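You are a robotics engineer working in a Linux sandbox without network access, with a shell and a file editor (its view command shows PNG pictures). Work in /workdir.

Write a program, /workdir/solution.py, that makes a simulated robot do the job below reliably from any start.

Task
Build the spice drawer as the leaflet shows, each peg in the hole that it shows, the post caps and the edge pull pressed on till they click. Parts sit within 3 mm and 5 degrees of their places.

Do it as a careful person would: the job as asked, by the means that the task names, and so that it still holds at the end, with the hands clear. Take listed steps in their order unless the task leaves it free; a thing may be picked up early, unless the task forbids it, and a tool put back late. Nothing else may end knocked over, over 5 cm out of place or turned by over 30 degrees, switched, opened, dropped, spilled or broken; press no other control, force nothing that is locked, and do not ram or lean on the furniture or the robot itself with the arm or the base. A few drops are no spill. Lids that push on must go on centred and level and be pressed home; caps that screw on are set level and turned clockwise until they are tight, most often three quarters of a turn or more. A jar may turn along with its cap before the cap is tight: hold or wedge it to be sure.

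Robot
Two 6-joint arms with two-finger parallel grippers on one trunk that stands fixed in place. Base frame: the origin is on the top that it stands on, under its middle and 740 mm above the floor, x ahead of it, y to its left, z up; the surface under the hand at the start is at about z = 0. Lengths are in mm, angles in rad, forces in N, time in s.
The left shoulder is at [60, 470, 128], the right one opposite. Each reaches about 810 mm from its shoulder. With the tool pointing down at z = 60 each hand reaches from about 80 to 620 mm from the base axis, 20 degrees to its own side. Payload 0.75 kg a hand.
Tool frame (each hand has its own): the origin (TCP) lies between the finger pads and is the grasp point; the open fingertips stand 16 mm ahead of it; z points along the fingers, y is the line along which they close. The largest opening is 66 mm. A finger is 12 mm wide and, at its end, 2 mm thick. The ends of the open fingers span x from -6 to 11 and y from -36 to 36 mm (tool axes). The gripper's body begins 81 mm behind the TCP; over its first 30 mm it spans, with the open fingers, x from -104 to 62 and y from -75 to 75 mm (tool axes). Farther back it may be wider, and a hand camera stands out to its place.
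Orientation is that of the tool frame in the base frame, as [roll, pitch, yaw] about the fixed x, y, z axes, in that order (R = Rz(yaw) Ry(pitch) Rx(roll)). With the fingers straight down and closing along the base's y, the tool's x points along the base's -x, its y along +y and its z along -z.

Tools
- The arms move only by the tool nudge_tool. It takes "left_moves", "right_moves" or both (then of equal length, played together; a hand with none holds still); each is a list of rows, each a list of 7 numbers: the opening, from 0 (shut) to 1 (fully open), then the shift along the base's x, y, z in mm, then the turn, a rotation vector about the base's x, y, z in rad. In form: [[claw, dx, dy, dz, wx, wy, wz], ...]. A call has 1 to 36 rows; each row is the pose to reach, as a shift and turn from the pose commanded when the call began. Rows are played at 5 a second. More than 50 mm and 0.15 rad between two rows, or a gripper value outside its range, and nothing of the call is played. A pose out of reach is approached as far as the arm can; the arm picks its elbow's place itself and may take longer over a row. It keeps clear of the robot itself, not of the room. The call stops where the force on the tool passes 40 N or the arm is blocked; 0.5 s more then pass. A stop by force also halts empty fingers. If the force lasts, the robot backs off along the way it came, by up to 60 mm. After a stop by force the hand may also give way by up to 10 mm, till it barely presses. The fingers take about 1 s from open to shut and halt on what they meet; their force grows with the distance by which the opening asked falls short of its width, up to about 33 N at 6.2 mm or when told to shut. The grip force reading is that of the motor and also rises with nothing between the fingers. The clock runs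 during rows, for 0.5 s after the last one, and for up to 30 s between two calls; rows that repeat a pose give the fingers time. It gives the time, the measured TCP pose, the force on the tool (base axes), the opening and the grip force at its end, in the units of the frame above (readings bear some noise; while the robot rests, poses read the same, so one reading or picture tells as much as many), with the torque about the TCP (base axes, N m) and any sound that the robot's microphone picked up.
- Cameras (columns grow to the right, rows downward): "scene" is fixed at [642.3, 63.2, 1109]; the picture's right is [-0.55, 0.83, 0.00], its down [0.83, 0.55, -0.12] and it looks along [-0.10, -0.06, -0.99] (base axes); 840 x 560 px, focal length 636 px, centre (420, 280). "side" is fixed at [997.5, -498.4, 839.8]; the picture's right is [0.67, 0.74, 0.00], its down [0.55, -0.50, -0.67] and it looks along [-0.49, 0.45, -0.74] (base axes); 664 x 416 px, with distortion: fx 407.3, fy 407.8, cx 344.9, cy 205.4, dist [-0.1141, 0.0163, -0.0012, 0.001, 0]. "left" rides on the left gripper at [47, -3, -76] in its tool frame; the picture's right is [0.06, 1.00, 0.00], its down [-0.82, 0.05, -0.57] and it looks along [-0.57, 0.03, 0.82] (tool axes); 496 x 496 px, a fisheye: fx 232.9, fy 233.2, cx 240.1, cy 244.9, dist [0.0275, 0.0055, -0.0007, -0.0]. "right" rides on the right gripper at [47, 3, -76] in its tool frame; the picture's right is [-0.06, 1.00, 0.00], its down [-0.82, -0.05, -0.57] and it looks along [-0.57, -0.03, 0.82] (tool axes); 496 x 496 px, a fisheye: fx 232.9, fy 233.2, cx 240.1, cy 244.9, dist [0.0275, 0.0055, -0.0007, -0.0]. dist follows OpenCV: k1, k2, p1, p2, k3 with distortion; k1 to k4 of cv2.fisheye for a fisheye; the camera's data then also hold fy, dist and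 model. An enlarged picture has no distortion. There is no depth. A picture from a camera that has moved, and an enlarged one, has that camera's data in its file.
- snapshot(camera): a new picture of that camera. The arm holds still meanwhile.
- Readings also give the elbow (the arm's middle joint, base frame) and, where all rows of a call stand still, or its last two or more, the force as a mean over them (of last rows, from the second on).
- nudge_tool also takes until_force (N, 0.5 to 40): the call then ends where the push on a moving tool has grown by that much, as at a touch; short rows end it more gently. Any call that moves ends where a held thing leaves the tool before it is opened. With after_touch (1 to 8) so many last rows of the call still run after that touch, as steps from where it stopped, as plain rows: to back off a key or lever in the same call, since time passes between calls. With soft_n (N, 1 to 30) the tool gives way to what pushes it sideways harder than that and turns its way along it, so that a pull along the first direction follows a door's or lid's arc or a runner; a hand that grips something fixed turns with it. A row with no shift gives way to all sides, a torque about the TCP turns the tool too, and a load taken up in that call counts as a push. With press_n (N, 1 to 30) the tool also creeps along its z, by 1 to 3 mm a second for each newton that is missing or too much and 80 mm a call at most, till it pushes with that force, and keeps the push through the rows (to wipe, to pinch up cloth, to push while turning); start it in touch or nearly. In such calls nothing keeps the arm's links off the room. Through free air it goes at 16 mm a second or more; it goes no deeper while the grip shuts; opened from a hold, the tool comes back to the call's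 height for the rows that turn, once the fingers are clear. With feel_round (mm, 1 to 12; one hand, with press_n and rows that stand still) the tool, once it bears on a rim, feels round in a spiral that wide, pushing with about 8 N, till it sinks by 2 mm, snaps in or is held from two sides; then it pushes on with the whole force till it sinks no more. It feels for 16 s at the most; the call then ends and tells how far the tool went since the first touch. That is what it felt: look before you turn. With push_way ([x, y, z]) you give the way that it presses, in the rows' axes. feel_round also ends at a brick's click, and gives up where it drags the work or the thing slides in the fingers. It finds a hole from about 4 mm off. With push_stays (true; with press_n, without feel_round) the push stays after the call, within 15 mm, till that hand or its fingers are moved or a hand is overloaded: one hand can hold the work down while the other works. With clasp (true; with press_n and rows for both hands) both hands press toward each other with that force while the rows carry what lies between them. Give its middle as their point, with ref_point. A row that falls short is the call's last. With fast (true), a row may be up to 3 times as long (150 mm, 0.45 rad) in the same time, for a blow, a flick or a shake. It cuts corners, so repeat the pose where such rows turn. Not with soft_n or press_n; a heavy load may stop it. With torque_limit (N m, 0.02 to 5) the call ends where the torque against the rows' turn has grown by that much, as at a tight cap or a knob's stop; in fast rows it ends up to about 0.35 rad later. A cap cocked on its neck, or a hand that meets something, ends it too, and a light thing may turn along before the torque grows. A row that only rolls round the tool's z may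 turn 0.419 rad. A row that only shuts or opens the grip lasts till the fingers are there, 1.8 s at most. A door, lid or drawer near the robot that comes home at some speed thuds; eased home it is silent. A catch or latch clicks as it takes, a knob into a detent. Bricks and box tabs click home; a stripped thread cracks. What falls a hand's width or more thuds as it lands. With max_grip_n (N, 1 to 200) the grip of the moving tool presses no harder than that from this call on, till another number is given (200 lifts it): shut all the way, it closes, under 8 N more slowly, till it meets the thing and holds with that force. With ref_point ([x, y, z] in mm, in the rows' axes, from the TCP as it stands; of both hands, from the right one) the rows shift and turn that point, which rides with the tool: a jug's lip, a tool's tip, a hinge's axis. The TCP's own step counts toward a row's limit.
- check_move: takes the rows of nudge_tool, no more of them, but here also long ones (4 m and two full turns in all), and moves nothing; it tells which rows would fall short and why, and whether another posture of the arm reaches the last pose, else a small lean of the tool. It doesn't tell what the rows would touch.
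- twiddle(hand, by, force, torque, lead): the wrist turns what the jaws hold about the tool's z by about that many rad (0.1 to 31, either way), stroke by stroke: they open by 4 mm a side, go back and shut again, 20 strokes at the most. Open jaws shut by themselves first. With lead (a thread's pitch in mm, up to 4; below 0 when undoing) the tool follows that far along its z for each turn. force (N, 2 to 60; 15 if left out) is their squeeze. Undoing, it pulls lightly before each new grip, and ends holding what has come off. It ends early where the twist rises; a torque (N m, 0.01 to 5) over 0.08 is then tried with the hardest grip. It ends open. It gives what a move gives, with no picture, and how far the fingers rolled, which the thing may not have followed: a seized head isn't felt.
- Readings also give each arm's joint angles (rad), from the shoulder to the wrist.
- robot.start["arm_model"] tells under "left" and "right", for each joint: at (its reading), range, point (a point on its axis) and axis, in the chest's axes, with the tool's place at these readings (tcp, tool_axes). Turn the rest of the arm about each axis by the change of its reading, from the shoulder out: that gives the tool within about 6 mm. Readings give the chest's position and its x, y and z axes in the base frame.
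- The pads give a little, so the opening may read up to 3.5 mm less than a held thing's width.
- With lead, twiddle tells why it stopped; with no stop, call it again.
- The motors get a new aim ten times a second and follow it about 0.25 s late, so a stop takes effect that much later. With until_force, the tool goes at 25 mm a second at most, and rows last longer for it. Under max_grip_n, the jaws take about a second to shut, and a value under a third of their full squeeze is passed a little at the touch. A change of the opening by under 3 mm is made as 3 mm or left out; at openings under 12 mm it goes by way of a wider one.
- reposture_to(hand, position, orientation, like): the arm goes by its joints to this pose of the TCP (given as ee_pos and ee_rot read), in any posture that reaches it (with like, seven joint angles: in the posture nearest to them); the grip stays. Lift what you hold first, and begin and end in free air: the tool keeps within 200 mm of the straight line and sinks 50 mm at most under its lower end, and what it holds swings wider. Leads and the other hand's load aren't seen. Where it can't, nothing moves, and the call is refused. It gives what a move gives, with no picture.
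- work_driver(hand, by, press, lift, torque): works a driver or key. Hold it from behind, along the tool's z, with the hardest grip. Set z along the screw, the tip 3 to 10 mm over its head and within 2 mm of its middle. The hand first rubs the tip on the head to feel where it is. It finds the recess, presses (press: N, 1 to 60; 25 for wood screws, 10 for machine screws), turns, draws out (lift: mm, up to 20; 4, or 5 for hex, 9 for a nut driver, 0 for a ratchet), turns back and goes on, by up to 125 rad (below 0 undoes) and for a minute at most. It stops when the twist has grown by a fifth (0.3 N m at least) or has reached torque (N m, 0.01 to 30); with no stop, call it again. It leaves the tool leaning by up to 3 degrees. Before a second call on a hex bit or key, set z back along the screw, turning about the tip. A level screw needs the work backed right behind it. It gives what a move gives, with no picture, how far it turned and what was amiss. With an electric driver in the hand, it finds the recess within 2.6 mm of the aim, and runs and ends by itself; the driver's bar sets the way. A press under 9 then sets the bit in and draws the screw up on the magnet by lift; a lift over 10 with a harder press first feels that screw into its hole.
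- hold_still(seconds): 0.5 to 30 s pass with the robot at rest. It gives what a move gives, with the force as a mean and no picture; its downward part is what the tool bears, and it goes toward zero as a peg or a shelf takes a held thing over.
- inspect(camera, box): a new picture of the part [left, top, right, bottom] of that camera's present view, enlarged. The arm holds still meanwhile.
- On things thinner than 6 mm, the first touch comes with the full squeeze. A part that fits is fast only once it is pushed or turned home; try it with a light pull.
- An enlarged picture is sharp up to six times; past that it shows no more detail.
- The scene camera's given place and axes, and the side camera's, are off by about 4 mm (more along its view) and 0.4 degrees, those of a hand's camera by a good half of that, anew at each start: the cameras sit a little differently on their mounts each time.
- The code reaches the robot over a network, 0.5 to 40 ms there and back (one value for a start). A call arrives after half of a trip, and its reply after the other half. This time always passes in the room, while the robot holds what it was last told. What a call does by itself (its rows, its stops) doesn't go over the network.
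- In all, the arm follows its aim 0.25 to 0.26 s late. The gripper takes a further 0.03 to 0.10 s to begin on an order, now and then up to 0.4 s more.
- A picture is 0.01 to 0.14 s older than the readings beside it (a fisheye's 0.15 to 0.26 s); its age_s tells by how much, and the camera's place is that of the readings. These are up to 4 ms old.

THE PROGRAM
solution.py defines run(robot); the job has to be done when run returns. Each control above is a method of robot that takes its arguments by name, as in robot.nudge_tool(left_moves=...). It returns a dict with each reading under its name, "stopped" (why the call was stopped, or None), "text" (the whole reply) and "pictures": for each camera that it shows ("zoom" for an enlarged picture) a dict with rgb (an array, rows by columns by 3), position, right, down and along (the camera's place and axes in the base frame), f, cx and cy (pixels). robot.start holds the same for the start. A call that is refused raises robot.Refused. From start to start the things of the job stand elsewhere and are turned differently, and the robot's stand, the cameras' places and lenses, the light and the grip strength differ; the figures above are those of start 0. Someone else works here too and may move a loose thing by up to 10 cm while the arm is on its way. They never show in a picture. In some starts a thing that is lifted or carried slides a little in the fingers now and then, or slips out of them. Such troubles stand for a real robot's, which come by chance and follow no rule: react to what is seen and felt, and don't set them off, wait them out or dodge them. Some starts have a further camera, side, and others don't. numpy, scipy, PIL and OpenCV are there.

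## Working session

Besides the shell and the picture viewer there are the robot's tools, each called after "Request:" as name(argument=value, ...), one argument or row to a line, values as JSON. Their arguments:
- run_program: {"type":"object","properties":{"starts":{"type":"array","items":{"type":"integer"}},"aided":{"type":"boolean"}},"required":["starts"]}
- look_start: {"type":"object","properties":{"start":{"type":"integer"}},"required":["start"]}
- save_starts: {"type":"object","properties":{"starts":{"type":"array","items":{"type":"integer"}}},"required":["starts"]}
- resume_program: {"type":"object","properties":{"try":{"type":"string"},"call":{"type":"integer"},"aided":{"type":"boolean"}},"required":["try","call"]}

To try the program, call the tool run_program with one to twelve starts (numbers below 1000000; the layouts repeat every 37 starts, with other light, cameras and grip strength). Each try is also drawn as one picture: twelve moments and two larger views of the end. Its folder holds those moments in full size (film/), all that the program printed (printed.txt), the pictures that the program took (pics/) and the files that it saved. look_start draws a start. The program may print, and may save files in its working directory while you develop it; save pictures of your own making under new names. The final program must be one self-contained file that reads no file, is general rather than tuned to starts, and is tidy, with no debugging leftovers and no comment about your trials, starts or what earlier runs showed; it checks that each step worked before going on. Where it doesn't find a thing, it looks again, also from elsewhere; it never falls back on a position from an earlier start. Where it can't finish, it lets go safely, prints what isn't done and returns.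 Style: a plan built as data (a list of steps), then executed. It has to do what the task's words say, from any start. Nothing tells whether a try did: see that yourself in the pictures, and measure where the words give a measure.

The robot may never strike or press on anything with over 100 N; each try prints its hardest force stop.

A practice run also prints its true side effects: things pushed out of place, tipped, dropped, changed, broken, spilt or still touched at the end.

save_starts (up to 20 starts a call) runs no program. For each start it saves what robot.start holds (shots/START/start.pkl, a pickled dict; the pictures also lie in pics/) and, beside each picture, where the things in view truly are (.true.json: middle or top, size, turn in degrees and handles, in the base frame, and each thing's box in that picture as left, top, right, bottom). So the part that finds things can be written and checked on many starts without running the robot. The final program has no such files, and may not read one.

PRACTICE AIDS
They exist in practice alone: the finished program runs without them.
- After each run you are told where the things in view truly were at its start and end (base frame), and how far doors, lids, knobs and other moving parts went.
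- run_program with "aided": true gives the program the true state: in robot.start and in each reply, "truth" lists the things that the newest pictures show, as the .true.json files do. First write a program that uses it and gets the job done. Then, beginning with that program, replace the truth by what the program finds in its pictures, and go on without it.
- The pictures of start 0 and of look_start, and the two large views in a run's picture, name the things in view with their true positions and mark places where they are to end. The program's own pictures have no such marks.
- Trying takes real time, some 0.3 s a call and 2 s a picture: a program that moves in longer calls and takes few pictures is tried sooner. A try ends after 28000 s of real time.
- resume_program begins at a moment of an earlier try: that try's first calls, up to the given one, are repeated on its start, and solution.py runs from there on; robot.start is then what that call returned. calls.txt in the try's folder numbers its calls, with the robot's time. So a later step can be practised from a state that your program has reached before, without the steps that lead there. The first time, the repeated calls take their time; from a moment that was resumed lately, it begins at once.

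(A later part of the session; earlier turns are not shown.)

```bash
cd /workdir && cat src/cell.py src/carry.py src/devhooks.py exp/run.py exp/run2.py
```

```text
# ---------------------------------------------------------------- the robot among its things

TABLE = Blocks.of(box(-300, 1000, -1000, 1000, -100, 0))
ROBOT_FRAME = Blocks.of([box(-80, 90, -70, 70, 0, 1200), box(-80, 170, -330, 330, 0, 90)]
                        + [square(half, 0, top, 60, 470 * side) for side in (-1, 1) for half, top in ((112, 45), (60, 70))])
PARKED = {hand: joints(hand, tool_pose((300, 500 * side, 320), 0, 0.1)) for hand, side in SIDE.items()}
STANDING, LEANING, HELD = (4, 4, 0.4, 1.0, 0.3, 3), (3, 3, 0.4, 2, 2, 3), (1.2, 0.8, 2, 0.8, 2, 0.8)
CAMERA_OFF = offset_grid((3, 3), (3, 3), 0, (2.5, 0.5), (2.5, 0.5), (1, 1))
SEEN = 0.45


class Thing:
    """A part or a fixture. Its pose is kept in the frame of the thing or arm that holds it."""

    def __init__(self, kind, T, holder=None):
        self.kind, self.fitted = kind, False
        self.put(T, holder)

    def put(self, T, holder=None):
        self.holder, self.local = holder, squared_up(T if holder is None else inv(holder.T) @ T)

    @property
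    def T(self):
        return self.local if self.holder is None else self.holder.T @ self.local

    @property
    def corners(self):
        return apply(self.T, self.kind.shape.corners)

    @property
    def pivot(self):
        """The frame in which it is apt to shift: between the pads if held, else under its middle, with z as upright as may be."""
        if isinstance(self.holder, Arm):
            return inv(self.local) @ PAD_MIDDLE @ rot_y(np.arctan2(*self.holder.T[2, [0, 2]]))
        return SAME if self.T[2, 2] > 0.9 else inv(self.T) @ pose(apply(self.T, self.kind.shape.middle))


class Cell:
    """The arms, the cameras, and what is known of the things on the table."""

    def __init__(self, robot):
        self.link = Link(robot)
        self.arms = {hand: Arm(self.link, hand) for hand in SIDE}
        self.scene = self.link.lenses["scene"].T
        self.things, self.board, self.wood, self.last_views = [], None, None, []
        self.random = np.random.default_rng(0)

    def add(self, kind, T, holder=None):
        self.things.append(Thing(kind, T, holder))
        return self.things[-1]

    # ---- keeping clear

    def obstacles(self, *but):
        standing = [t for t in self.things if t not in but and not isinstance(t.holder, Arm)]
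        return Blocks.joined([TABLE, ROBOT_FRAME] + [t.kind.shape.blocks.at(t.T, t.kind.margin) for t in standing])

    @staticmethod
    def bulk(arm, read):
        """The arm's links, hand and load with the joints at these readings."""
        tools = arm.modelled(read, arm.error)
        parts = [link_blocks(arm.hand, read + arm.error[:6]).at(SAME), hand_blocks(max(arm.width, 66 * arm.claw), margin=2).at(tools)]
        return Blocks.joined(parts + ([arm.load.kind.shape.blocks.at(tools @ arm.load.local)] if arm.load else []))

    def travel(self, arm, goal):
        """Takes an arm to a tool pose, or to joint readings, by a way that keeps clear of everything."""
        arm.renew_aim()
        arm.stand()
        arm.bias = SAME
        start, goal = arm.meant, goal if goal.ndim == 1 else arm.joints_for(goal)
        other = self.arms[OTHER[arm.hand]]
        fixed = Blocks.joined([self.obstacles(), self.bulk(other, other.read_joints())])
        ends = self.bulk(arm, np.array([start, goal]))
        tight = ends.clearance(fixed, 30.0)

        def shortfall(vias):
            stops = [start, *vias, goal]
            path = np.vstack([np.linspace(a, b, int(np.abs(b - a).max() / 0.04) + 2) for a, b in zip(stops, stops[1:])])
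            if (path[:, 4] < min(0.25, start[4], goal[4])).any() or (path < JOINT_LOW).any() or (path > JOINT_HIGH).any():
                return np.inf
            away = norm(forward(arm.hand, path)[:, None, :3, 3] - forward(arm.hand, np.array([start, goal]))[:, :3, 3])
            wanted = np.minimum(22, (tight - 3 + 0.12 * away).min(1))
            return (wanted - self.bulk(arm, path).clearance(fixed, 22.0)).max()

        best = (np.inf, [])
        for vias in self.detours(arm, start, goal):
            best = min(best, (shortfall(vias), vias), key=lambda way: way[0])
            if best[0] <= 0:
                break
        if best[0] > 0: log('  travel', arm.hand[0], goal, 'vias', len(best[1]), 'short %.1f' % best[0], tight)  #dev
        if best[0] > 6:
            raise Trouble(f"no clear way for the {arm.hand} arm")
        arm.swing(*best[1], goal)

    def travel_near(self, arm, poses):
        """Travels to the first of the tool poses that is within reach and well clear, or else to the clearest."""
        arm.bias = SAME
        read = arm.joints_for(np.array(poses))
        room = self.bulk(arm, read).clearance(self.obstacles(), 15.0)
        self.travel(arm, read[np.argmax(room - 100 * np.isinf(awkwardness(read + arm.error[:6])))])

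    def detours(self, arm, start, goal):
        """Lists of postures to pass on the way, the shortest first."""
        def raised(q, height):
            up = arm.joints_for(shifted(arm.modelled(q, arm.error), UP * height))
            return up if np.isfinite(awkwardness(up)) else q - [0, height / norm(forward(arm.hand, q)[:2, 3] - SHOULDER[arm.hand][:2]), 0, 0, 0, 0]

        for first, last in sorted(itertools.product((0, 50, 100, 170), repeat=2), key=sum):
            yield [raised(q, height) for q, height in ((start, first), (goal, last)) if height]
        for _ in range(150):
            first, last = self.random.choice((0, 30, 80, 150), 2)
            middle = start + (goal - start) * self.random.uniform(0.2, 0.8, 6) + self.random.normal([0, -0.3, 0.1, 0, 0, 0], 0.25)
            yield [raised(start, first), middle, raised(goal, last)]

    def park(self, *arms):
        for arm in arms or self.arms.values():
            if np.abs(arm.read_joints() - PARKED[arm.hand]).max() > 0.1:
                self.travel(arm, PARKED[arm.hand])

    # ---- looking

    def sight(self, views, camera, free, used=(), arm=None):
        """Sets up a fit of the free things (each with its spread), helped by the used ones; all else only hides."""
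        bodies = {}
        for thing in self.things:
            riding = arm is not None and thing.holder is arm
            T = inv(arm.camera_in_tool) @ thing.local if riding else thing.T
            bodies[thing] = Body(thing.kind.shape, T, free.get(thing), thing in free or thing in used, thing.pivot, riding)
        robot = []
        for a in self.arms.values():
            hand = Shape(finger_boxes(a.width + 1) + HAND_BODY[:1 if a is arm else None], spacing=1e3)
            robot.append(Body(hand, inv(a.camera_in_tool) if a is arm else a.T, used=False, riding=a is arm))
            if a is not arm:
                robot += [Body(shape, T, used=False) for shape, T in zip(LINKS, link_poses(a.hand, a.read_joints() + a.error[:6]))]
        return Sight(views, camera, list(bodies.values()) + robot), bodies

    def from_above(self, free, used=(), points=None, search=None):
        """Fits things in a close-up from the scene camera; gives their bodies, and leaves it to the caller to believe them."""
        view = self.link.close_up("scene", self.scene, np.vstack([t.corners for t in free]) if points is None else points)
        sight, bodies = self.sight([view], Body(None, self.scene), free, used)
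        first = bodies[next(iter(free))]
        if search is None:
            sight.refine((10, 6, 3, 2))
        else:
            sight.best_of(first, sight.search(first, search, view, [first], slack=3) + [first.T])
        shown('above', sight, bodies, free)  #dev
        return bodies

    def from_hand(self, arm, free, used, points, searches=()):
        """Fits things, and the camera itself if there are fixtures to go by, in pictures from a hand; gives their bodies."""
        self.last_views = [self.link.picture(arm.hand), self.link.close_up(arm.hand, arm.camera, points, 3.0)]
        dump(self, arm, self.last_views, free, used, searches)  #dev
        return self.fit_views(arm, self.last_views, free, used, searches)

    def fit_views(self, arm, views, free, used, searches):
        camera = Body(None, arm.camera, (2.5, 2.5, 2.5, 1, 1, 1) if used else None)
        sight, bodies = self.sight(views, camera, free, used, arm)
        starts = [b.T.copy() for b in [camera] + sight.bodies if b.sigma is not None]
        if used:
            scenery = [b for b in bodies.values() if b.used and not b.riding]
            sight.only(camera, scenery, sight.search(camera, CAMERA_OFF, views[0], scenery, keep=3))
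        for thing, offsets in searches:
            body = bodies[thing]
            sight.only(body, [body], sight.search(body, offsets, views[0], [body], slack=1 if body.riding else 2, keep=4))
        sight.refine((4, 2), starts)
        bodies[arm] = camera
        shown('hand ' + arm.hand, sight, bodies, free)  #dev
        return bodies

    @staticmethod
    def believe(bodies, things, arm=None):
        """Takes over fitted poses: first the camera's, if an arm is given, then those of the things."""
        if arm is not None and bodies[arm].sigma is not None:
            arm.correct(bodies[arm].T)
        for thing in things:
            thing.put(arm.camera @ bodies[thing].T if bodies[thing].riding else bodies[thing].T, thing.holder)


# ---------------------------------------------------------------- picking up, passing and carrying

LIFT = 32.0
NEARBY = offset_grid((6, 1), (6, 1), (4, 2), 0, 0, (2, 2))
SLID = offset_grid((5, 1), (1, 1), (5, 1), 0, (7.5, 1.5), 0)


def fixtures(cell):
    return [t for t in cell.things if t.kind in (BOTTOM_KIND, TRAY_KIND, RACK_KIND)]


def around(point, size):
    return np.asarray(point) + corners_of(square(size, -size, size))


def arrive(arm, T, start, tolerance):
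    """Comes slowly from start to a tool pose, and once more with its miss made up if that is too large."""
    aim = T
    for _ in range(3):
        arm.go(shifted(start, aim[:3, 3] - T[:3, 3]), speed=12)
        arm.go(aim, speed=5)
        miss = arm.T[:3, 3] - T[:3, 3]
        if (np.abs(miss @ T[:3, :3]) < tolerance).all():
            return
        aim = shifted(aim, -0.5 * miss)


def close_on(arm, part, grip):
    """Shuts the fingers on a part, whose faces then lie flat on the pads."""
    arm.grip(0, rows=2)
    log('  closed', arm.hand[0], arm.width, 'off', vec(inv(arm.T) @ part.T @ grip.G), 'F', arm.reading('grasp_force'))  #dev
    if not -4 < arm.width - grip.width < 2.5:
        arm.grip(grip.width + PICK_SPREAD)
        arm.stand()
        arm.go(arm.T @ at(0, 0, -STAND_OFF), speed=8)
        raise Trouble(f"the fingers didn't close on the {part.kind.name}")
    arm.stand()
    part.put(arm.T @ small_pose(as_vector(inv(arm.T) @ part.T @ grip.G) * (1, 0, 1, 0, 1, 0)) @ inv(grip.G), arm)
    arm.load, arm.load_width = part, grip.width


def check_hold(arm):
    if arm.width < arm.load_width - 4:
        raise Trouble(f"the {arm.load.kind.name} slipped out of the fingers")


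def reach_for(cell, part, grip):
    """Brings the open fingers round a part."""
    arm = cell.arms[grip.hand]
    arm.grip(grip.width + PICK_SPREAD)
    near = part.T @ grip.G @ at(0, 0, -STAND_OFF)
    cell.travel_near(arm, [near @ at(0, 0, -40), shifted(near, 40 * UP), shifted(near @ at(0, 0, -15), 15 * UP), near])
    for look in range(2):
        bodies = cell.from_hand(arm, {part: LEANING if part.kind in (PEG_KIND, POST_KIND) else STANDING}, fixtures(cell), around((part.T @ grip.G)[:3, 3], 35), [(part, NEARBY)] if look == 0 else ())
        if bodies[part].score < SEEN:
            raise Trouble(f"the {part.kind.name} isn't where it was")
        cell.believe(bodies, [] if part.fitted else [part], arm)
        if look == 0:
            if part.kind in RIBBED_KINDS and turn_about_if_wrong(cell, part, cell.last_views, arm.camera, arm):
                raise Trouble(f"the {part.kind.name} stands the other way round")
            arm.go(part.T @ grip.G @ at(0, 0, -STAND_OFF), speed=12)
    arrive(arm, part.T @ grip.G, part.T @ grip.G @ at(0, 0, -20), (2.0, 2.5, 2.0))


def pick_up(cell, part, grip):
    arm = cell.arms[grip.hand]
    reach_for(cell, part, grip)
    close_on(arm, part, grip)
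    arm.go(shifted(arm.T, UP * LIFT), speed=6)
    check_hold(arm)


def look_at_load(cell, arm, used=(), free=None, points=None, search=SLID):
    """Measures how the part lies in the fingers, along with the used and the free things around it."""
    part = arm.load
    check_hold(arm)
    free = {part: HELD, **(free or {})}
    bodies = cell.from_hand(arm, free, used, around(arm.T[:3, 3], 30) if points is None else points, [(part, search)])
    if bodies[part].score < SEEN:
        raise Trouble(f"the {part.kind.name} can't be made out in the fingers")
    cell.believe(bodies, [t for t in free if bodies[t].score > SEEN], arm)


def pass_over(cell, part, meeting, grip):
    giver, taker = part.holder, cell.arms[grip.hand]
    cell.travel(giver, meeting @ inv(part.local))
    look_at_load(cell, giver)
    taker.grip(grip.width + PASS_SPREAD)
    near = part.T @ grip.G @ at(0, 0, -STAND_OFF)
    cell.travel_near(taker, [near @ at(0, 0, -35), near @ at(0, 0, -15), near])
    for back in (STAND_OFF, 25):
        bodies = cell.from_hand(taker, {part: (5, 5, 5, 2, 2, 2)}, (), around((part.T @ grip.G)[:3, 3], 35),
                                [(part, offset_grid((8, 1), (8, 1), (8, 1), 0, 0, 0))] if back == STAND_OFF else ())
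        check_hold(giver)
        if bodies[part].score < SEEN:
            raise Trouble(f"the {part.kind.name} can't be made out for the hand-over")
        taker.bias = squared_up(part.T @ inv(bodies[part].T) @ taker.bias)
        if back == STAND_OFF:
            taker.go(part.T @ grip.G @ at(0, 0, -STAND_OFF + 8), speed=12)
    arrive(taker, part.T @ grip.G, part.T @ grip.G @ at(0, 0, -20), (1.5, 2.5, 1.5))
    close_on(taker, part, grip)
    giver.load = None
    giver.relax()
    giver.grip(giver.load_width + PASS_SPREAD, rows=2)
    giver.stand()
    giver.go(giver.T @ at(0, 0, -STAND_OFF - 15), speed=10)
    check_hold(taker)
    cell.park(giver)


def fetch(cell, step):
    """Picks up a part for the step and gets it into the hand that can fit it; gives that arm."""
    goal, spare = shifted(cell.board.T @ step.place, UP * step.drop), [t for t in cell.things if t.kind is step.kind and not t.fitted]
    ends = {hand: grips_at(hand, step.kind, goal, step.rise, RELEASE_SPREAD, cell.obstacles(), step.kind.blindness()) for hand in SIDE}
    routes = []
    for part in spare:
        obstacles = cell.obstacles(part)
        route = best_route(step.kind, {hand: grips_at(hand, step.kind, part.T, LIFT, PICK_SPREAD, obstacles) for hand in SIDE}, ends, obstacles)
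        if route:
            routes.append((route, part))
            if route.cost < 1:
                break
    if not routes:
        raise Trouble(f"no way to get a {step.kind.name} to its place")
    route, part = min(routes, key=lambda r: r[0].cost)
    log(' route %.1f' % route.cost, part.T[:3, 3], [(g.hand[0], g.G[:3, 3], 'h%.0f p%.2f r%d' % (np.arctan2(g.G[1, 2], g.G[0, 2]) / DEG, np.arccos(-g.G[2, 2]), g.G[2, 0] > 0)) for g in route.grips])  #dev
    cell.park(cell.arms[OTHER[route.grips[0].hand]])
    pick_up(cell, part, route.grips[0])
    for meeting, grip in zip(route.meetings, route.grips[1:]):
        pass_over(cell, part, meeting, grip)
    return part.holder

import pickle, os, time, traceback
np.set_printoptions(precision=1, suppress=True, linewidth=220)
LOG=open(os.environ.get('DEVLOG','log.txt'),'w'); T0=time.time(); CALLS=[0]; SHOT=[0]; PICDIR=os.environ.get('DEVPIC','seen'); os.makedirs(PICDIR,exist_ok=True)
TRUTH=[]
def log(*a): print(*a,file=LOG,flush=True)
def vec(T): d=as_vector(T); return np.r_[d[:3],d[3:]/DEG]
def called(name,arguments,reply):
    CALLS[0]+=1
    if reply.get('truth'): TRUTH[:]=reply['truth']
    extra=[l[:260] for l in reply['text'].split('\n') if l.strip() and not l.startswith(('left_','right_','time','chest','Picture','picture'))]
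    if name not in('snapshot','inspect') and (reply.get('stopped') or any(k in reply['text'] for k in('ound','click','thud'))): log('   !',CALLS[0],name,extra)
def overlay(sight,view,scale=1):
    im=np.ascontiguousarray((255*(view.rgb[...,::-1]/255.)**.7).astype(np.uint8))
    if scale!=1: im=cv2.resize(im,None,fx=scale,fy=scale,interpolation=cv2.INTER_CUBIC)
    for b in sight.bodies:
        if not b.used: continue
        P,D=sight.outline(b,view,6/scale)
        if not len(P): continue
        _,uv,n=sight.normals(b,view,P,D); pl,st=sight.steps(view,uv,n,3)
        for p,o in zip(uv,((st>FAINT*1.5)&(np.abs(pl)<1.3)).any(1)):
            q=np.round((p+.5)*scale-.5).astype(int); im[q[1]:q[1]+2,q[0]:q[0]+2]=(0,255,0) if o else (255,0,255)
    return im
def shown(tag,sight,bodies,free):
    SHOT[0]+=1; ims=[overlay(sight,v,1 if v.width>600 else 1.3) for v in sight.views]
    cv2.imwrite('%s/%03d.jpg'%(PICDIR,SHOT[0]),np.hstack(ims),[1,85])
    txt=[]
    for t,b in bodies.items():
        if isinstance(t,Arm):
            if b.sigma is not None: txt.append('cam %s'%vec(inv(t.camera)@b.T))
        elif b.used and t is None: txt.append('%.2f/%d %s'%(b.score,b.count,vec(b.T)))
        elif b.used and b.count:
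            s='%s %.2f/%d'%(t.kind.name.split()[0],b.score,b.count)
            if t not in free and t.kind is not BOTTOM_KIND and (b.score>.4 or b.count<40): continue
            if t in free:
                before=inv(t.holder.camera_in_tool)@t.local if b.riding else t.T; s+=' %s'%vec(inv(before@b.pivot)@b.T@b.pivot)
                W=(sight.camera.T@b.T) if b.riding else b.T; s+=truly(t,W)
            txt.append(s)
    log('  #%d'%SHOT[0],tag,*txt)
KINDS={k.name:k for k in list(globals().values()) if isinstance(k,Kind)}
ARM_KEYS='mount error sightings bias aim meant aim_known trim push lead claw load_width'.split()
def snapshot_state(cell):
    def ref(h): return None if h is None else h.hand if isinstance(h,Arm) else cell.things.index(h)
    return dict(things=[(t.kind.name,t.local,ref(t.holder),t.fitted) for t in cell.things],board=ref(cell.board),scene=cell.scene,wood=cell.wood,calls=CALLS[0],
        now={k:v for k,v in cell.link.now.items() if k not in('pictures','text','arm_model','truth')},
        lenses={k:dict(v.__dict__,cache={},rgb=None) for k,v in cell.link.lenses.items()},
        arms={h:dict({k:getattr(a,k) for k in ARM_KEYS},load=ref(a.load)) for h,a in cell.arms.items()})
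def checkpoint(cell,tag,**extra):
    pickle.dump(dict(snapshot_state(cell),extra=extra),open('cp_%s.pkl'%tag,'wb'))
    log('== checkpoint',tag,'call',CALLS[0],'robot time',cell.link.now['time'],'real %.0f'%(time.time()-T0),'cpu %.0f'%time.process_time())
def dump(cell,arm,views,free,used,searches):
    if os.environ.get('DEVLOG'): return
    import hashlib; ix=cell.things.index
    pickle.dump(dict(snapshot_state(cell),hand=arm.hand,views=[dict(v.__dict__,cache={},rgb=hashlib.md5(np.ascontiguousarray(v.rgb).tobytes()).hexdigest()) for v in views],
        free={ix(t):s for t,s in free.items()},used=[ix(t) for t in used],searches=[(ix(t),np.abs(o).max(0)) for t,o in searches]),open('%s/%03d.pkl'%(PICDIR,SHOT[0]+1),'wb'))
def restore(robot,path):
    d=pickle.load(open(path,'rb')); cell=Cell.__new__(Cell); L=cell.link=Link.__new__(Link); L.robot=robot; L.now=dict(robot.start if robot else d['now']); L.lenses={}
    for k,v in d['lenses'].items(): L.lenses[k]=View.__new__(View); L.lenses[k].__dict__.update(v)
    cell.arms={h:Arm(L,h) for h in SIDE}; cell.scene,cell.wood,cell.random=d['scene'],d['wood'],np.random.default_rng(0); CALLS[0]=d['calls']
    cell.things=[Thing(KINDS[k],T) for k,T,_,_ in d['things']]
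    def ref(h): return None if h is None else cell.arms[h] if isinstance(h,str) else cell.things[h]
    for t,(_,_,h,f) in zip(cell.things,d['things']): t.holder,t.fitted=ref(h),f
    for h,a in cell.arms.items(): a.__dict__.update(d['arms'][h]); a.load=ref(a.load)
    cell.board=ref(d['board']); return cell,d.get('extra',d)
MISSES=[]
def missed(arm,miss):
    d=(jacobian(arm.hand,arm.meant)@miss)[:3]; MISSES.append((arm.hand,arm.load.kind.name if arm.load else '',arm.meant,miss,arm.trim,d))
    if norm(d)>3.5: log('   miss',arm.hand[0],d,(miss*1e3).round())
def truly(t,W):
    same=[x for x in TRUTH if t.kind.name in x['name']]
    if not same: return ''
    m=apply(W,t.kind.shape.middle); x=min(same,key=lambda x:norm(x['centre']-m))
    return ' err%s'%(m-x['centre'])

def run(robot):
    try:
        if RESUME: cell,extra=restore(robot,RESUME); holes,first=extra['holes'],extra['next']
        else:
            cell=Cell(robot); holes=take_stock(cell); first=0; checkpoint(cell,'00',holes=holes,next=0)
        steps=plan(holes); order=steps[:8]+[None]+steps[8:]
        for i,step in list(enumerate(order))[first:LAST]:
            if step is None: turn_drawer(cell,best_stance(cell,steps[:8],steps[8:]))
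            else:
                log('STEP',i,step.kind.name,step.place[:2,3])
                arm=fetch(cell,step); job=Fitting(cell,arm,step)
                step.how(job); job.let_go()
                cell.from_hand(arm,{job.part:(2,2,3,2,2,3)},[cell.board]+[t for t in cell.things if t.fitted],around(apply(arm.T,(0,0,45)),40))
                if step.crown: press(cell,step,job.part)
                cell.park(arm)
                b=cell.from_above({cell.board:ON_A_TOP}); cell.believe(b,[cell.board])
            checkpoint(cell,'%02d'%(i+1),holes=holes,next=i+1)
    except Exception: log(traceback.format_exc())
    pickle.dump(MISSES,open('misses.pkl','wb'))

def run(robot):
    try:
        if RESUME: cell,extra=restore(robot,RESUME); holes,first=extra['holes'],extra['next']
        else:
            cell=Cell(robot); holes=take_stock(cell); first=0; checkpoint(cell,'00',holes=holes,next=0)
        steps=plan(holes); order=[None]+[steps[i] for i in (4,6,7,15,10,19,17,18)]
        for i,step in list(enumerate(order))[first:LAST]:
            if step is None: slide_drawer(cell,best_stance(cell,[],steps[4:]))
            else:
                log('STEP',i,step.kind.name,step.place[:2,3])
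                arm=fetch(cell,step); job=Fitting(cell,arm,step)
                step.how(job); job.let_go()
                cell.from_hand(arm,{job.part:(2,2,3,2,2,3)},[cell.board]+[t for t in cell.things if t.fitted],around(apply(arm.T,(0,0,45)),40))
                if step.crown: press(cell,step,job.part)
                cell.park(arm)
                b=cell.from_above({cell.board:ON_A_TOP}); cell.believe(b,[cell.board])
            checkpoint(cell,'%02d'%(i+1),holes=holes,next=i+1)
    except Exception: log(traceback.format_exc())
    pickle.dump(MISSES,open('misses.pkl','wb'))
```

```bash
cd /workdir && cat src/shapes.py src/kinds.py src/plan.py
```

```text
# ---------------------------------------------------------------- shapes

def box(x0, x1, y0, y1, z0, z1):
    return [[min(x0, x1), min(y0, y1), min(z0, z1)], [max(x0, x1), max(y0, y1), max(z0, z1)]]


def square(half, z0, z1, x=0.0, y=0.0):
    return box(x - half, x + half, y - half, y + half, z0, z1)


def corners_of(b):
    return np.array([(x, y, z) for x in np.array(b)[:, 0] for y in np.array(b)[:, 1] for z in np.array(b)[:, 2]])


class Blocks:
    """Boxes in space, for clearance: their poses (in a stack of n, or stacks of such) and half sizes."""

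    def __init__(self, T, half):
        self.T, self.half = T, half

    @classmethod
    def of(cls, boxes, margin=0.0):
        boxes = np.array(boxes, float).reshape(-1, 2, 3)
        return cls(pose(boxes.mean(1)), (boxes[:, 1] - boxes[:, 0]) / 2 + margin)

    @classmethod
    def joined(cls, parts):
        return cls(np.concatenate([p.T for p in parts], -3), np.concatenate([p.half for p in parts]))

    def at(self, T, margin=0.0):
        return Blocks(T[..., None, :, :] @ self.T, self.half + margin)

    def clearance(self, fixed, most=10.0):
        """For each stack, the least distance to the fixed blocks (a lower bound, counted up to most)."""
        stacks = self.T.reshape((-1, len(self.half), 4, 4))
        least, back, radius = np.full(len(stacks), most), inv(fixed.T), norm(self.half)
        for first in range(0, len(stacks), 200):
            T = stacks[first:first + 200]
            centres = (T[..., :, 3].reshape(-1, 4) @ back[:, :3].reshape(-1, 4).T).reshape(len(T), len(radius), -1, 3)
            k, i, j = np.nonzero(norm(np.maximum(np.abs(centres) - fixed.half, 0)) < radius[:, None] + most)
            R, t, a, b = back[j, :3, :3] @ T[k, i, :3, :3], centres[k, i, j], fixed.half[j], self.half[i]
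            A, one, two = np.abs(R), [1, 2, 0], [2, 0, 1]
            faces = np.maximum((np.abs(t) - a - (A * b[:, None]).sum(2)).max(1),
                               (np.abs((R * t[..., None]).sum(1)) - b - (A * a[..., None]).sum(1)).max(1))
            edges = (np.abs(t[:, two, None] * R[:, one] - t[:, one, None] * R[:, two]) - a[:, one, None] * A[:, two]
                     - a[:, two, None] * A[:, one] - b[:, None, one] * A[..., two] - b[:, None, two] * A[..., one] - 1e-3)
            np.minimum.at(least, first + k, np.maximum(faces, (edges / np.sqrt(1 + 1e-9 - R ** 2)).max((1, 2))))
        return least.reshape(self.T.shape[:-3])


@dataclass
class Edges:
    """Points on edges: their directions and spacing, and how far from the sharp corner a rounded edge shows."""
    points: np.ndarray
    directions: np.ndarray
    spacing: np.ndarray
    inset: np.ndarray


class Shape:
    """A solid of boxes, each with its edges rounded by a radius, and of upright rods (radius, z0, z1),
    with round (x, y, z, r) and square (x, y, z, half) holes. Edges below floor are left out."""

    def __init__(self, boxes=(), rods=(), round_holes=(), square_holes=(), rounding=0.0, spacing=1.0, floor=-np.inf):
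        self.boxes, self.rods = np.array(boxes, float).reshape(-1, 2, 3), list(rods)
        self.spacing, self.floor = spacing, floor
        lines = list(self._box_edges(np.broadcast_to(rounding, len(self.boxes))))
        for x, y, z, r in list(round_holes) + [(0, 0, z, r) for r, z0, z1 in rods for z in (z0, z1)]:
            a = np.arange(0, 2 * np.pi, min(spacing / r, 0.4))
            lines.append((np.c_[x + r * np.cos(a), y + r * np.sin(a), z + 0 * a], np.c_[np.cos(a), np.sin(a), 0 * a], UP, 0.0))
        for (x, y, z, h), R in itertools.product(square_holes, rot_z(np.arange(4) * np.pi / 2)[:, :3, :3]):
            t = np.linspace(-0.8 * h, 0.8 * h, max(5, int(2 * h / spacing)))
            lines.append((np.c_[t, h + 0 * t, 0 * t] @ R.T + [x, y, z], -R[:, 1], UP, 0.0))
        rows = np.vstack([np.hstack([np.broadcast_to(column, line[0].shape) for column in line]) for line in lines])
        rows = rows[rows[:, 2] > floor].reshape(-1, 4, 3)
        self.points, self.faces, self.rounding = rows[:, 0], rows[:, 1:3], rows[:, 3]
        self.directions = np.cross(rows[:, 1], rows[:, 2])
        solids = np.array(list(self.boxes) + [square(r, z0, z1) for r, z0, z1 in rods])
        self.blocks, self.bounds = Blocks.of(solids), np.array([solids.min((0, 1)), solids.max((0, 1))])
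        ring = np.exp(1j * np.arange(12) * np.pi / 6)
        self.hulls = [corners_of(b) for b in self.boxes]
        self.hulls += [np.array([(r * p.real, r * p.imag, z) for p in ring for z in (z0, z1)]) for r, z0, z1 in rods]
        self.corners, self.middle = np.vstack(self.hulls), self.bounds.mean(0)
        self.weight = 7e-6 * np.prod(2 * self.blocks.half, 1).sum()

    def contains(self, P):
        inside = ((P[:, None] > self.boxes[:, 0]) & (P[:, None] < self.boxes[:, 1])).all(2).any(1)
        for r, z0, z1 in self.rods:
            inside |= (np.hypot(P[:, 0], P[:, 1]) < r) & (P[:, 2] > z0) & (P[:, 2] < z1)
        return inside

    def _box_edges(self, roundings):
        """For each edge of each box: its points that stand out, the normals of its two faces, and its radius."""
        E = np.eye(3)
        for (corners, radius), k, a, b in itertools.product(zip(self.boxes, roundings), range(3), (0, 1), (0, 1)):
            i, j = (k + 1) % 3, (k + 2) % 3
            count = max(1, int((corners[1, k] - corners[0, k]) / self.spacing))
            t = corners[0, k] + (np.arange(count) + 0.5) / count * (corners[1, k] - corners[0, k])
            P = t[:, None] * E[k] + corners[a, i] * E[i] + corners[b, j] * E[j]
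            filled = sum(self.contains(P + 0.02 * (s * E[i] + u * E[j])).astype(int) for s in (-1, 1) for u in (-1, 1))
            yield P[filled == 1], (2 * a - 1) * E[i], (2 * b - 1) * E[j], radius

    def edges(self, eye):
        """The edges, and the rods' outlines, as seen from eye."""
        facing = np.einsum("nkj,nj->nk", self.faces, eye - self.points)
        mix = np.where((facing > 0).all(1, keepdims=True), 1.0, np.abs(facing[:, ::-1]) + 1e-9)
        inset = self.rounding * np.einsum("nk,nkj->nj", mix / norm(mix)[:, None] - 1, self.faces)
        P, D = [self.points], [self.directions]
        for r, z0, z1 in self.rods:
            z = np.arange(max(z0, self.floor) + 0.5, z1, self.spacing)
            spread = np.arccos(min(1.0, r / max(np.hypot(eye[0], eye[1]), 1e-6)))
            for a in np.arctan2(eye[1], eye[0]) + np.array([-spread, spread]):
                P.append(np.c_[r * np.cos(a) + 0 * z, r * np.sin(a) + 0 * z, z])
                D.append(np.tile(UP, (len(z), 1)))
        P, D = np.vstack(P), np.vstack(D)
        return Edges(P, D, np.full(len(P), self.spacing), np.vstack([inset, np.zeros((len(P) - len(inset), 3))]))

    def hides(self, eye, P):
        """Which points the shape hides from eye."""
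        d = P - eye
        d[np.abs(d) < 1e-9] = 1e-9
        hidden = np.zeros(len(P), bool)

        def crosses(boxes, d):
            a, b = (boxes[None, :, 0] + 0.03 - eye) / d[:, None], (boxes[None, :, 1] - 0.03 - eye) / d[:, None]
            return (np.maximum(np.minimum(a, b).max(2), 0) < np.minimum(np.maximum(a, b).min(2), 1)).any(1)

        near = crosses(self.bounds[None], d)
        d = d[near]
        if len(d):
            hit = crosses(self.boxes, d) if len(self.boxes) else np.zeros(len(d), bool)
            for r, z0, z1 in self.rods:
                a, b = (d[:, :2] ** 2).sum(1), d[:, :2] @ eye[:2]
                root = np.sqrt(np.maximum(b * b - a * (eye[:2] @ eye[:2] - (r - 0.05) ** 2), 0))
                s, u = (z0 + 0.03 - eye[2]) / d[:, 2], (z1 - 0.03 - eye[2]) / d[:, 2]
                hit |= np.maximum((-b - root) / a, np.maximum(np.minimum(s, u), 0)) < np.minimum((-b + root) / a, np.minimum(np.maximum(s, u), 1))
            hidden[near] = hit
        return hidden


class Group:
    """Shapes that move as one, each at its pose in the group's frame."""

    def __init__(self, members):
        self.members = [(shape, T, inv(T)) for shape, T in members]
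        self.hulls = [apply(T, hull) for shape, T in members for hull in shape.hulls]
        self.corners = np.vstack(self.hulls)
        self.middle = (self.corners.min(0) + self.corners.max(0)) / 2

    def edges(self, eye):
        parts = [(T, shape.edges(apply(back, eye))) for shape, T, back in self.members]
        columns = zip(*[(apply(T, e.points), e.directions @ T[:3, :3].T, e.spacing, e.inset @ T[:3, :3].T) for T, e in parts])
        return Edges(*map(np.concatenate, columns))

    def hides(self, eye, P):
        return np.any([shape.hides(apply(back, eye), apply(back, P)) for shape, _, back in self.members], 0)


class Lines:
    """Straight edges that hide nothing."""

    def __init__(self, segments):
        self.points = np.vstack([np.linspace(a, b, int(norm(np.subtract(b, a)) / 0.5)) for a, b in segments])
        self.directions = np.vstack([np.tile(unit(np.subtract(b, a)), (int(norm(np.subtract(b, a)) / 0.5), 1)) for a, b in segments])

    def edges(self, eye):
        return Edges(self.points, self.directions, np.full(len(self.points), 0.5), 0 * self.points)

    def hides(self, eye, P):
        return np.zeros(len(P), bool)


def panel(length, height, ribs=()):
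    return Shape([box(-length / 2, length / 2, -3, 3, 0, height)] + rib_pairs(ribs, 3))


def rib_pairs(places, face):
    return [box(x + d - 2, x + d + 2, face, face + 5, 0.5, RIB_HEIGHT) for x in places for d in (-5.5, 5.5)]


RIB_HEIGHT, POST_HEIGHT, NOTCH_HEIGHT = 52.0, 80.0, 67.5
BOARD_TOP, TRAY_TOP, RACK_TOP = 22.0, 19.0, 9.0
SOCKETS = [(x, y) for x in (-108, 108) for y in (-128, 128)]
HOLES = [(x, y) for x in (-66, -22, 22, 66) for y in (30, 64, 98)]
TRAY_ROW = (-81, -27, 27, 81)
RACK_SLOTS = [(-150, 8.7)] + [(x, 3.6) for x in (-100, -50, 0, 50, 100)]

BOTTOM = Shape([box(-120, 120, -140, 140, -14.8, 0)], round_holes=[(x, y, 0, 4.75) for x, y in HOLES],
               square_holes=[(x, y, 0, 6.3) for x, y in SOCKETS])
TRAY = Shape([box(-135, 135, -110, 110, -14, 0)], round_holes=[(-30, y, 0, 4.75) for y in TRAY_ROW],
             square_holes=[(-100, y, 0, 6.3) for y in TRAY_ROW])
RACK = Shape([box(-175, 125, -110, 110, -9, 0)] + [box(x + s * half, x + s * (half + 8), y - 19.6, y + 19.6, 0, 19.6)
                                                    for x, half in RACK_SLOTS for y in (-75, 75) for s in (-1, 1)])
LEAFLET = Shape([box(-3, 0, -210, 210, 0, 300)], spacing=2.0)
PEG = Shape(rods=[(8.9, 0, 53.3), (7.35, 53.3, 55), (4.45, -11.2, 0)], spacing=0.5)
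POST = Shape([box(-5, 11, -11, 5, 0, 80), box(-11, -5, -11, -3.5, 0, 80), box(-11, -3.5, 3.5, 11, 0, 80), box(3.5, 11, 5, 11, 0, 80),
              square(5.7, -13.7, 0)], spacing=0.5)
CAP = Shape([square(14.25, 0.03, 4), square(14.25, -8.1, -0.03)], rounding=(1.0, 0.4), spacing=0.5)
PULL = Shape([box(x0, x1, -40, 40, z0, z1) for x0, x1, z0, z1 in [(-11.2, 11.17, 0.03, 2.6), (11.23, 29.4, 0.03, 2.6), (-11.2, -8.5, -9.8, -0.03),
                                                                  (8.5, 11.2, -9.8, -0.03), (27, 29.4, -6, -0.03)]], rounding=0.5, spacing=0.5)
FRONT = Shape([box(-116.5, 116.5, -8, 8, 0, NOTCH_HEIGHT), box(-116.5, -41, -8, 8, NOTCH_HEIGHT, 70), box(41, 116.5, -8, 8, NOTCH_HEIGHT, 70),
               box(-122.5, 122.5, -3, 3, 0, 65)] + rib_pairs([0], 8))
BACK, RIBBED, PLAIN = panel(245, 70, [0]), panel(205, 70, [-35, 35]), panel(205, 70)
LONG, SHORT = panel(204, 54, [-37.5, 32.5]), panel(121, 54)


# ---------------------------------------------------------------- the hand and the ways to hold each kind of part

FINGER_SLICES = (0, 5, 11, 19, 32, 55, 97)
HAND_BODY = [box(-20, 33, -75, 75, -112, -81), box(36, 64, -18, 18, -100, -74), box(-104, -60, -25, 25, -145, -85),
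             box(-30, 35, -40, 40, -225, -112)]
LINKS = [Shape(boxes, spacing=1e3) for boxes in ([square(22, 0, 300), box(-30, 80, -52, 52, 270, 330)],
                                                 [box(-25, 25, -50, 50, -25, 55), box(-20, 20, -27, 27, 55, 200)], [box(-25, 25, -40, 40, -110, 22)])]
HAND_CAMERA = np.array([47.0, 0.0, -76.0])
PAD = np.array([(x, 0, z) for x in (-5, -2.5, 0, 2.5, 5) for z in np.arange(-5, 16, 2.5)])
PAD_MIDDLE = at(0, 0, 6)
OPEN_FINGERS = Lines([line for s in (-1, 1) for line in [((8, s * 36.6, 15), (14.7, s * 46.2, -14)), ((-4.4, s * 34.3, 14), (-11.8, s * 34.3, -30)),
                                                         ((-3, s * 34.1, 16), (5, s * 32.5, 16))]])


def finger_boxes(opening, closing=None):
    """The two tapering fingers in the tool's frame; with closing, all the room that they sweep as they shut to that width."""
    inner = (opening if closing is None else closing) / 2
    return [box(-6 - 0.145 * far, 6 + 0.3 * far, s * inner, s * (opening / 2 + min(2.5 + 0.33 * far, 26)), 16 - far, 16 - near)
            for s in (-1, 1) for near, far in zip(FINGER_SLICES, FINGER_SLICES[1:])]


def hand_blocks(opening, closing=None, margin=4.0):
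    return Blocks.joined([Blocks.of(finger_boxes(opening, closing)), Blocks.of(HAND_BODY, margin)])


def link_poses(hand, q):
    _, upper, elbow, fore, _, _ = arm_frames(hand, q)
    return upper @ rot_y(-ELBOW_SET), elbow, fore


def link_blocks(hand, q):
    return Blocks.joined([shape.blocks.at(T) for shape, T in zip(LINKS, link_poses(hand, q))])


@dataclass
class Faces:
    """Two opposite faces to grip: the middle plane (x and z of frame), its outline, and where on it the pads may lie."""
    frame: np.ndarray
    width: float
    outline: tuple
    xs: tuple
    zs: tuple
    least_cover: float = 0.55


class Kind:
    """A kind of thing: its shape and colour, the turns that leave it the same, its grips, and the noses that go in first."""

    def __init__(self, name, shape, colour=None, faces=(), turns=1, lever=40.0, noses=((0, 0, -15),), margin=0.0):
        self.name, self.shape, self.colour, self.faces, self.lever, self.margin = name, shape, colour, faces, lever, margin
        self.turns, self.noses = rot_z(np.arange(turns) * 2 * np.pi / turns), np.array(noses, float)
        self._grips = None

    def blindness(self):
        """A cost for each grip with which the hand's camera can't see past the fingers to any of the noses."""
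        back = inv(self.grips[0])
        rays = self.noses @ back[:, :3, :3].transpose(0, 2, 1) + back[:, None, :3, 3] - HAND_CAMERA
        angle = np.arctan2(-rays[..., 0], rays[..., 2]) / DEG
        return 2 * (ramp(angle, 15, 27) + ramp(angle, -12, -24)).min(1)

    @property
    def grips(self):
        """Tool poses in the part's frame, with the width of each grip and a cost for its weakness."""
        if self._grips is None:
            self._grips = [np.concatenate(column) for column in zip(*map(self._grips_on, self.faces))]
        return self._grips

    def _grips_on(self, faces):
        x, z, angle, roll = (a.ravel() for a in np.meshgrid(faces.xs, faces.zs, np.arange(-180, 180, 7.5) * DEG, (0, np.pi)))
        G = pose(np.c_[x, 0 * x, z]) @ rot_y(angle) @ rot_z(roll) @ inv(PAD_MIDDLE)
        P = G[:, None, :3, 3] + PAD @ G[:, :3, :3].transpose(0, 2, 1)
        x0, x1, z0, z1 = faces.outline
        cover = ((P[..., 0] > x0) & (P[..., 0] < x1) & (P[..., 2] > z0) & (P[..., 2] < z1)).mean(1)
        G, cover = faces.frame @ G[cover >= faces.least_cover], cover[cover >= faces.least_cover]
        hand = hand_blocks(faces.width + 20, faces.width + 1.6)
        hand.half = hand.half + [2, 0, 0]
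        free = hand.at(G).clearance(self.shape.blocks, 1.0) > 0
        off_centre = norm((G @ PAD_MIDDLE)[:, :3, 3] - self.shape.middle)
        return G[free], np.full(free.sum(), faces.width), (2 * (1 - cover) ** 2 + (off_centre / self.lever) ** 2)[free]


def panel_kind(name, shape, colour, turns=1, thickness=6.0, more=()):
    length, height = shape.boxes[0, 1, [0, 2]]
    xs = np.arange(-12 * ((length - 14) // 12), length - 13, 12)
    return Kind(name, shape, colour, [Faces(SAME, thickness, (-length, length, 0, height), xs, (height - 20, height - 13, height - 7, 12)), *more],
                turns, lever=60.0, noses=[(-length, 0, 0), (length, 0, 0)])


QUARTER = rot_z(np.pi / 2)
PEG_KIND = Kind("peg", PEG, "green", [Faces(SAME, 18, (-9, 9, 0, 55), [0], range(10, 51, 8), 0.7)], turns=24)
POST_KIND = Kind("post", POST, "grey", [Faces(F, 22, (-11, 11, 0, 80), [0], range(12, 73, 10), 0.8) for F in (SAME, QUARTER)], lever=50.0)
CAP_KIND = Kind("cap", CAP, "black", [Faces(SAME, 28.5, (-14, 14, -8, 4), np.arange(-16, 17, 2), (2, 4, 6), 0.25)], turns=4, lever=25.0,
                noses=[(0, 0, -25)])
PULL_KIND = Kind("edge pull", PULL, "brass", [Faces(at(9.1, 0) @ QUARTER, 40.6, (-40, 40, -6, 2.6), range(-32, 33, 8), (0, 2, 4), 0.25)],
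                 noses=[(0, -40, -15), (0, 40, -15)])
FRONT_KIND = panel_kind("oak front panel", FRONT, "oak", thickness=16.0,
                        more=[Faces(at(0, 10.5) @ QUARTER, 15, (-2.5, 2.5, 0, RIB_HEIGHT), (8.5, 9.5), (27, 35, 43), 0.1)])
BACK_KIND = panel_kind("back panel", BACK, "grey")
RIBBED_KIND = panel_kind("ribbed side panel", RIBBED, "grey")
PLAIN_KIND = panel_kind("plain side panel", PLAIN, "grey", turns=2)
LONG_KIND = panel_kind("long divider", LONG, "yellow")
SHORT_KIND = panel_kind("short divider", SHORT, "yellow", turns=2)
RIBBED_KINDS = (FRONT_KIND, BACK_KIND, RIBBED_KIND, LONG_KIND)
BOTTOM_KIND, TRAY_KIND, RACK_KIND = Kind("drawer bottom", BOTTOM), Kind("tray", TRAY), Kind("rack", RACK)
LEAFLET_KIND = Kind("leaflet", LEAFLET, "grey", margin=8.0)


# ---------------------------------------------------------------- choosing grips and hand-overs

PICK_SPREAD, PASS_SPREAD, RELEASE_SPREAD, STAND_OFF, HAND_OVER_COST = 20.0, 20.0, 9.0, 45.0, 2.5
OTHER = {"left": "right", "right": "left"}


@dataclass
class Grips:
    """Grips of one hand on a part: tool poses in the part's frame, widths and costs."""
    hand: str
    G: np.ndarray
    width: np.ndarray
    cost: np.ndarray

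    def __getitem__(self, some):
        return Grips(self.hand, self.G[some], self.width[some], self.cost[some])

    def sample(self, count):
        """The best few and an even spread of the others that can be used."""
        order = np.argsort(self.cost)[:np.isfinite(self.cost).sum()]
        return self[order[np.unique((np.linspace(0, 1, count) ** 1.5 * (len(order) - 1)).astype(int))] if len(order) else order]


@dataclass
class Route:
    """The grips by which a part travels, and its poses where one hand passes it to the next."""
    cost: float
    grips: list
    meetings: list


def reach_cost(hand, tools, rise):
    """The worst awkwardness at a grip, backed off from it, and lifted with the part."""
    return np.max([awkwardness(joints(hand, T)) for T in (tools, tools @ at(0, 0, -STAND_OFF), shifted(tools, UP * rise))], 0)


def tightness(tools, widths, spread, obstacles):
    """A cost for how near the hand comes to the obstacles on its way to a grip; infinite if it touches."""
    room = np.full(len(tools), 8.0)
    for width, back in itertools.product(np.unique(widths), (0, 0.4, 1)):
        some = (widths == width) & (room > 1)
        if some.any():
            hand = hand_blocks(min(66, width + spread), width).at(tools[some] @ at(0, 0, -back * STAND_OFF))
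            room[some] = np.minimum(room[some], hand.clearance(obstacles, 8.0))
    return np.where(room > 1, 1.5 * ramp(room, 8, 1) ** 2, np.inf)


def access_cost(hand, tools, width, rise, spread, obstacles):
    """What it costs a hand to work at each of the tool poses."""
    cost, width = np.full(tools.shape[:-2], np.inf), np.broadcast_to(width, tools.shape[:-2])
    some = tools[..., 2, 2] < 0.1
    cost[some] = reach_cost(hand, tools[some], rise)
    some = np.isfinite(cost)
    cost[some] += tightness(tools[some], width[some], spread, obstacles)
    some = np.isfinite(cost)
    cost[some] += 2 / np.maximum(ramp(link_blocks(hand, joints(hand, tools[some])).clearance(obstacles, 20.0), 4, 20), 1e-9) - 2
    return np.where(cost < 50, cost, np.inf)


def grips_at(hand, kind, T, rise, spread, obstacles, extra=0.0):
    """All of a hand's grips on a part at T: one row for each turn that leaves the part the same."""
    G, width, weakness = kind.grips
    G = kind.turns[:, None] @ G
    return Grips(hand, G, np.broadcast_to(width, G.shape[:2]), access_cost(hand, T @ G, width, rise, spread, obstacles) + weakness + extra)


def meeting_tools(hand):
    """Poses over the middle of the table at which a hand can comfortably hold a part out."""
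    grid = np.meshgrid((370, 430, 490), (-70, 0, 70), (200, 250), np.arange(-135, 16, 15) * DEG * SIDE[hand],
                       np.arange(0, 1.7, 0.2), np.arange(-150, 151, 30) * DEG)
    x, y, z, heading, pitch, roll = (a.ravel() for a in grid)
    tools = tool_pose(np.c_[x, y, z], heading, pitch) @ rot_z(roll)
    cost = reach_cost(hand, tools, 0) + (z - 200) / 500
    return tools[cost < 1.2], cost[cost < 1.2]


def fitting_pairs(givers, takers, count):
    """The cheapest pairs of grips with which two hands can hold a part at once, as (cost, giver, taker)."""
    depths, radii = np.array([12, 2, -15, -45, -95, -150]), np.array([5, 7, 9, 14, 25, 35])
    spines = [g.G[:, None, :3, 3] + depths[:, None] * g.G[:, None, :3, 2] for g in (givers, takers)]
    cost = givers.cost[:, None] + takers.cost
    for i, j in itertools.product(range(len(depths)), repeat=2):
        cost[norm(spines[0][:, None, i] - spines[1][:, j]) < radii[i] + radii[j]] = np.inf
    order, pairs = np.argsort(cost, None)[:np.isfinite(cost).sum()], []
    hand = hand_blocks(givers.width.max() + PASS_SPREAD, min(givers.width.min(), takers.width.min()))
    for first in range(0, min(len(order), 30000), 1000):
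        a, b = np.unravel_index(order[first:first + 1000], cost.shape)
        between = inv(givers.G[a]) @ takers.G[b]
        room = hand.at(between).clearance(hand)
        some = room > 2.5
        for T in (between @ at(0, 0, -30), at(0, 0, 30) @ between):
            room[some] = np.minimum(room[some], hand.at(T[some]).clearance(hand))
        pairs += [(cost[i, j] + ramp(r, 10, 2.5) ** 2, i, j) for i, j, r in zip(a, b, room) if r > 2.5]
        if len(pairs) > 5 * count:
            break
    return [(c, givers[i], takers[j]) for c, i, j in sorted(pairs)[:5 * count:5]]


def hand_overs(kind, givers, takers, obstacles):
    """Routes from one of the givers' grips to one of the takers', cheapest first."""
    if not len(givers.G) or not len(takers.G):
        return []
    tools, ease = meeting_tools(givers.hand)
    routes = []
    for cost, giver, taker in fitting_pairs(givers, takers, 24):
        parts = tools @ inv(giver.G)
        total = ease + reach_cost(taker.hand, parts @ taker.G, 0)
        best = np.argsort(total)[:60:4]
        sides = [Blocks.joined([hand_blocks(g.width + PASS_SPREAD).at(parts[best] @ g.G @ at(0, 0, -back)) for back in (0, STAND_OFF)]
                               + [link_blocks(g.hand, joints(g.hand, parts[best] @ g.G))]) for g in (giver, taker)]
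        room = Blocks.joined(sides + [kind.shape.blocks.at(parts[best])]).clearance(obstacles, 25.0)
        best = best[(room >= 25) & np.isfinite(total[best])]
        if len(best):
            routes.append(Route(cost + total[best[0]] + HAND_OVER_COST, [giver, taker], [parts[best[0]]]))
    return sorted(routes, key=lambda r: r.cost)


def best_route(kind, starts, ends, obstacles):
    """The cheapest way from a grip in starts to one in ends (for each hand, as grips_at gives them), or None."""
    columns, routes, givers, takers = np.arange(len(kind.grips[0])), [], {}, {}
    for hand in SIDE:
        first = starts[hand][starts[hand].cost.argmin(0), columns]
        last = ends[hand].cost.min(0)
        i = (first.cost + last).argmin()
        routes.append(Route(first.cost[i] + last[i], [first[i]], []))
        givers[hand] = first.sample(220)
        plain = Grips(hand, kind.grips[0], kind.grips[1], last).sample(220)
        turns = kind.turns[::max(1, len(kind.turns) // 8)]
        takers[hand] = Grips(hand, (turns[:, None] @ plain.G).reshape(-1, 4, 4), np.tile(plain.width, len(turns)), np.tile(plain.cost, len(turns)))
    for hand in SIDE:
        least = givers[hand].cost.min(initial=np.inf) + takers[OTHER[hand]].cost.min(initial=np.inf) + HAND_OVER_COST
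        if least < min(r.cost for r in routes):
            routes += hand_overs(kind, givers[hand], takers[OTHER[hand]], obstacles)[:1]
    for hand in SIDE:
        if np.isinf(min(r.cost for r in routes)):
            for second in hand_overs(kind, Grips(OTHER[hand], *kind.grips).sample(300), takers[hand], obstacles)[:12]:
                routes += [Route(first.cost + second.cost, first.grips + second.grips[1:], first.meetings + second.meetings)
                           for first in hand_overs(kind, givers[hand], second.grips[0][None], obstacles)[:1]]
    route = min(routes, key=lambda r: r.cost)
    return route if np.isfinite(route.cost) else None
```

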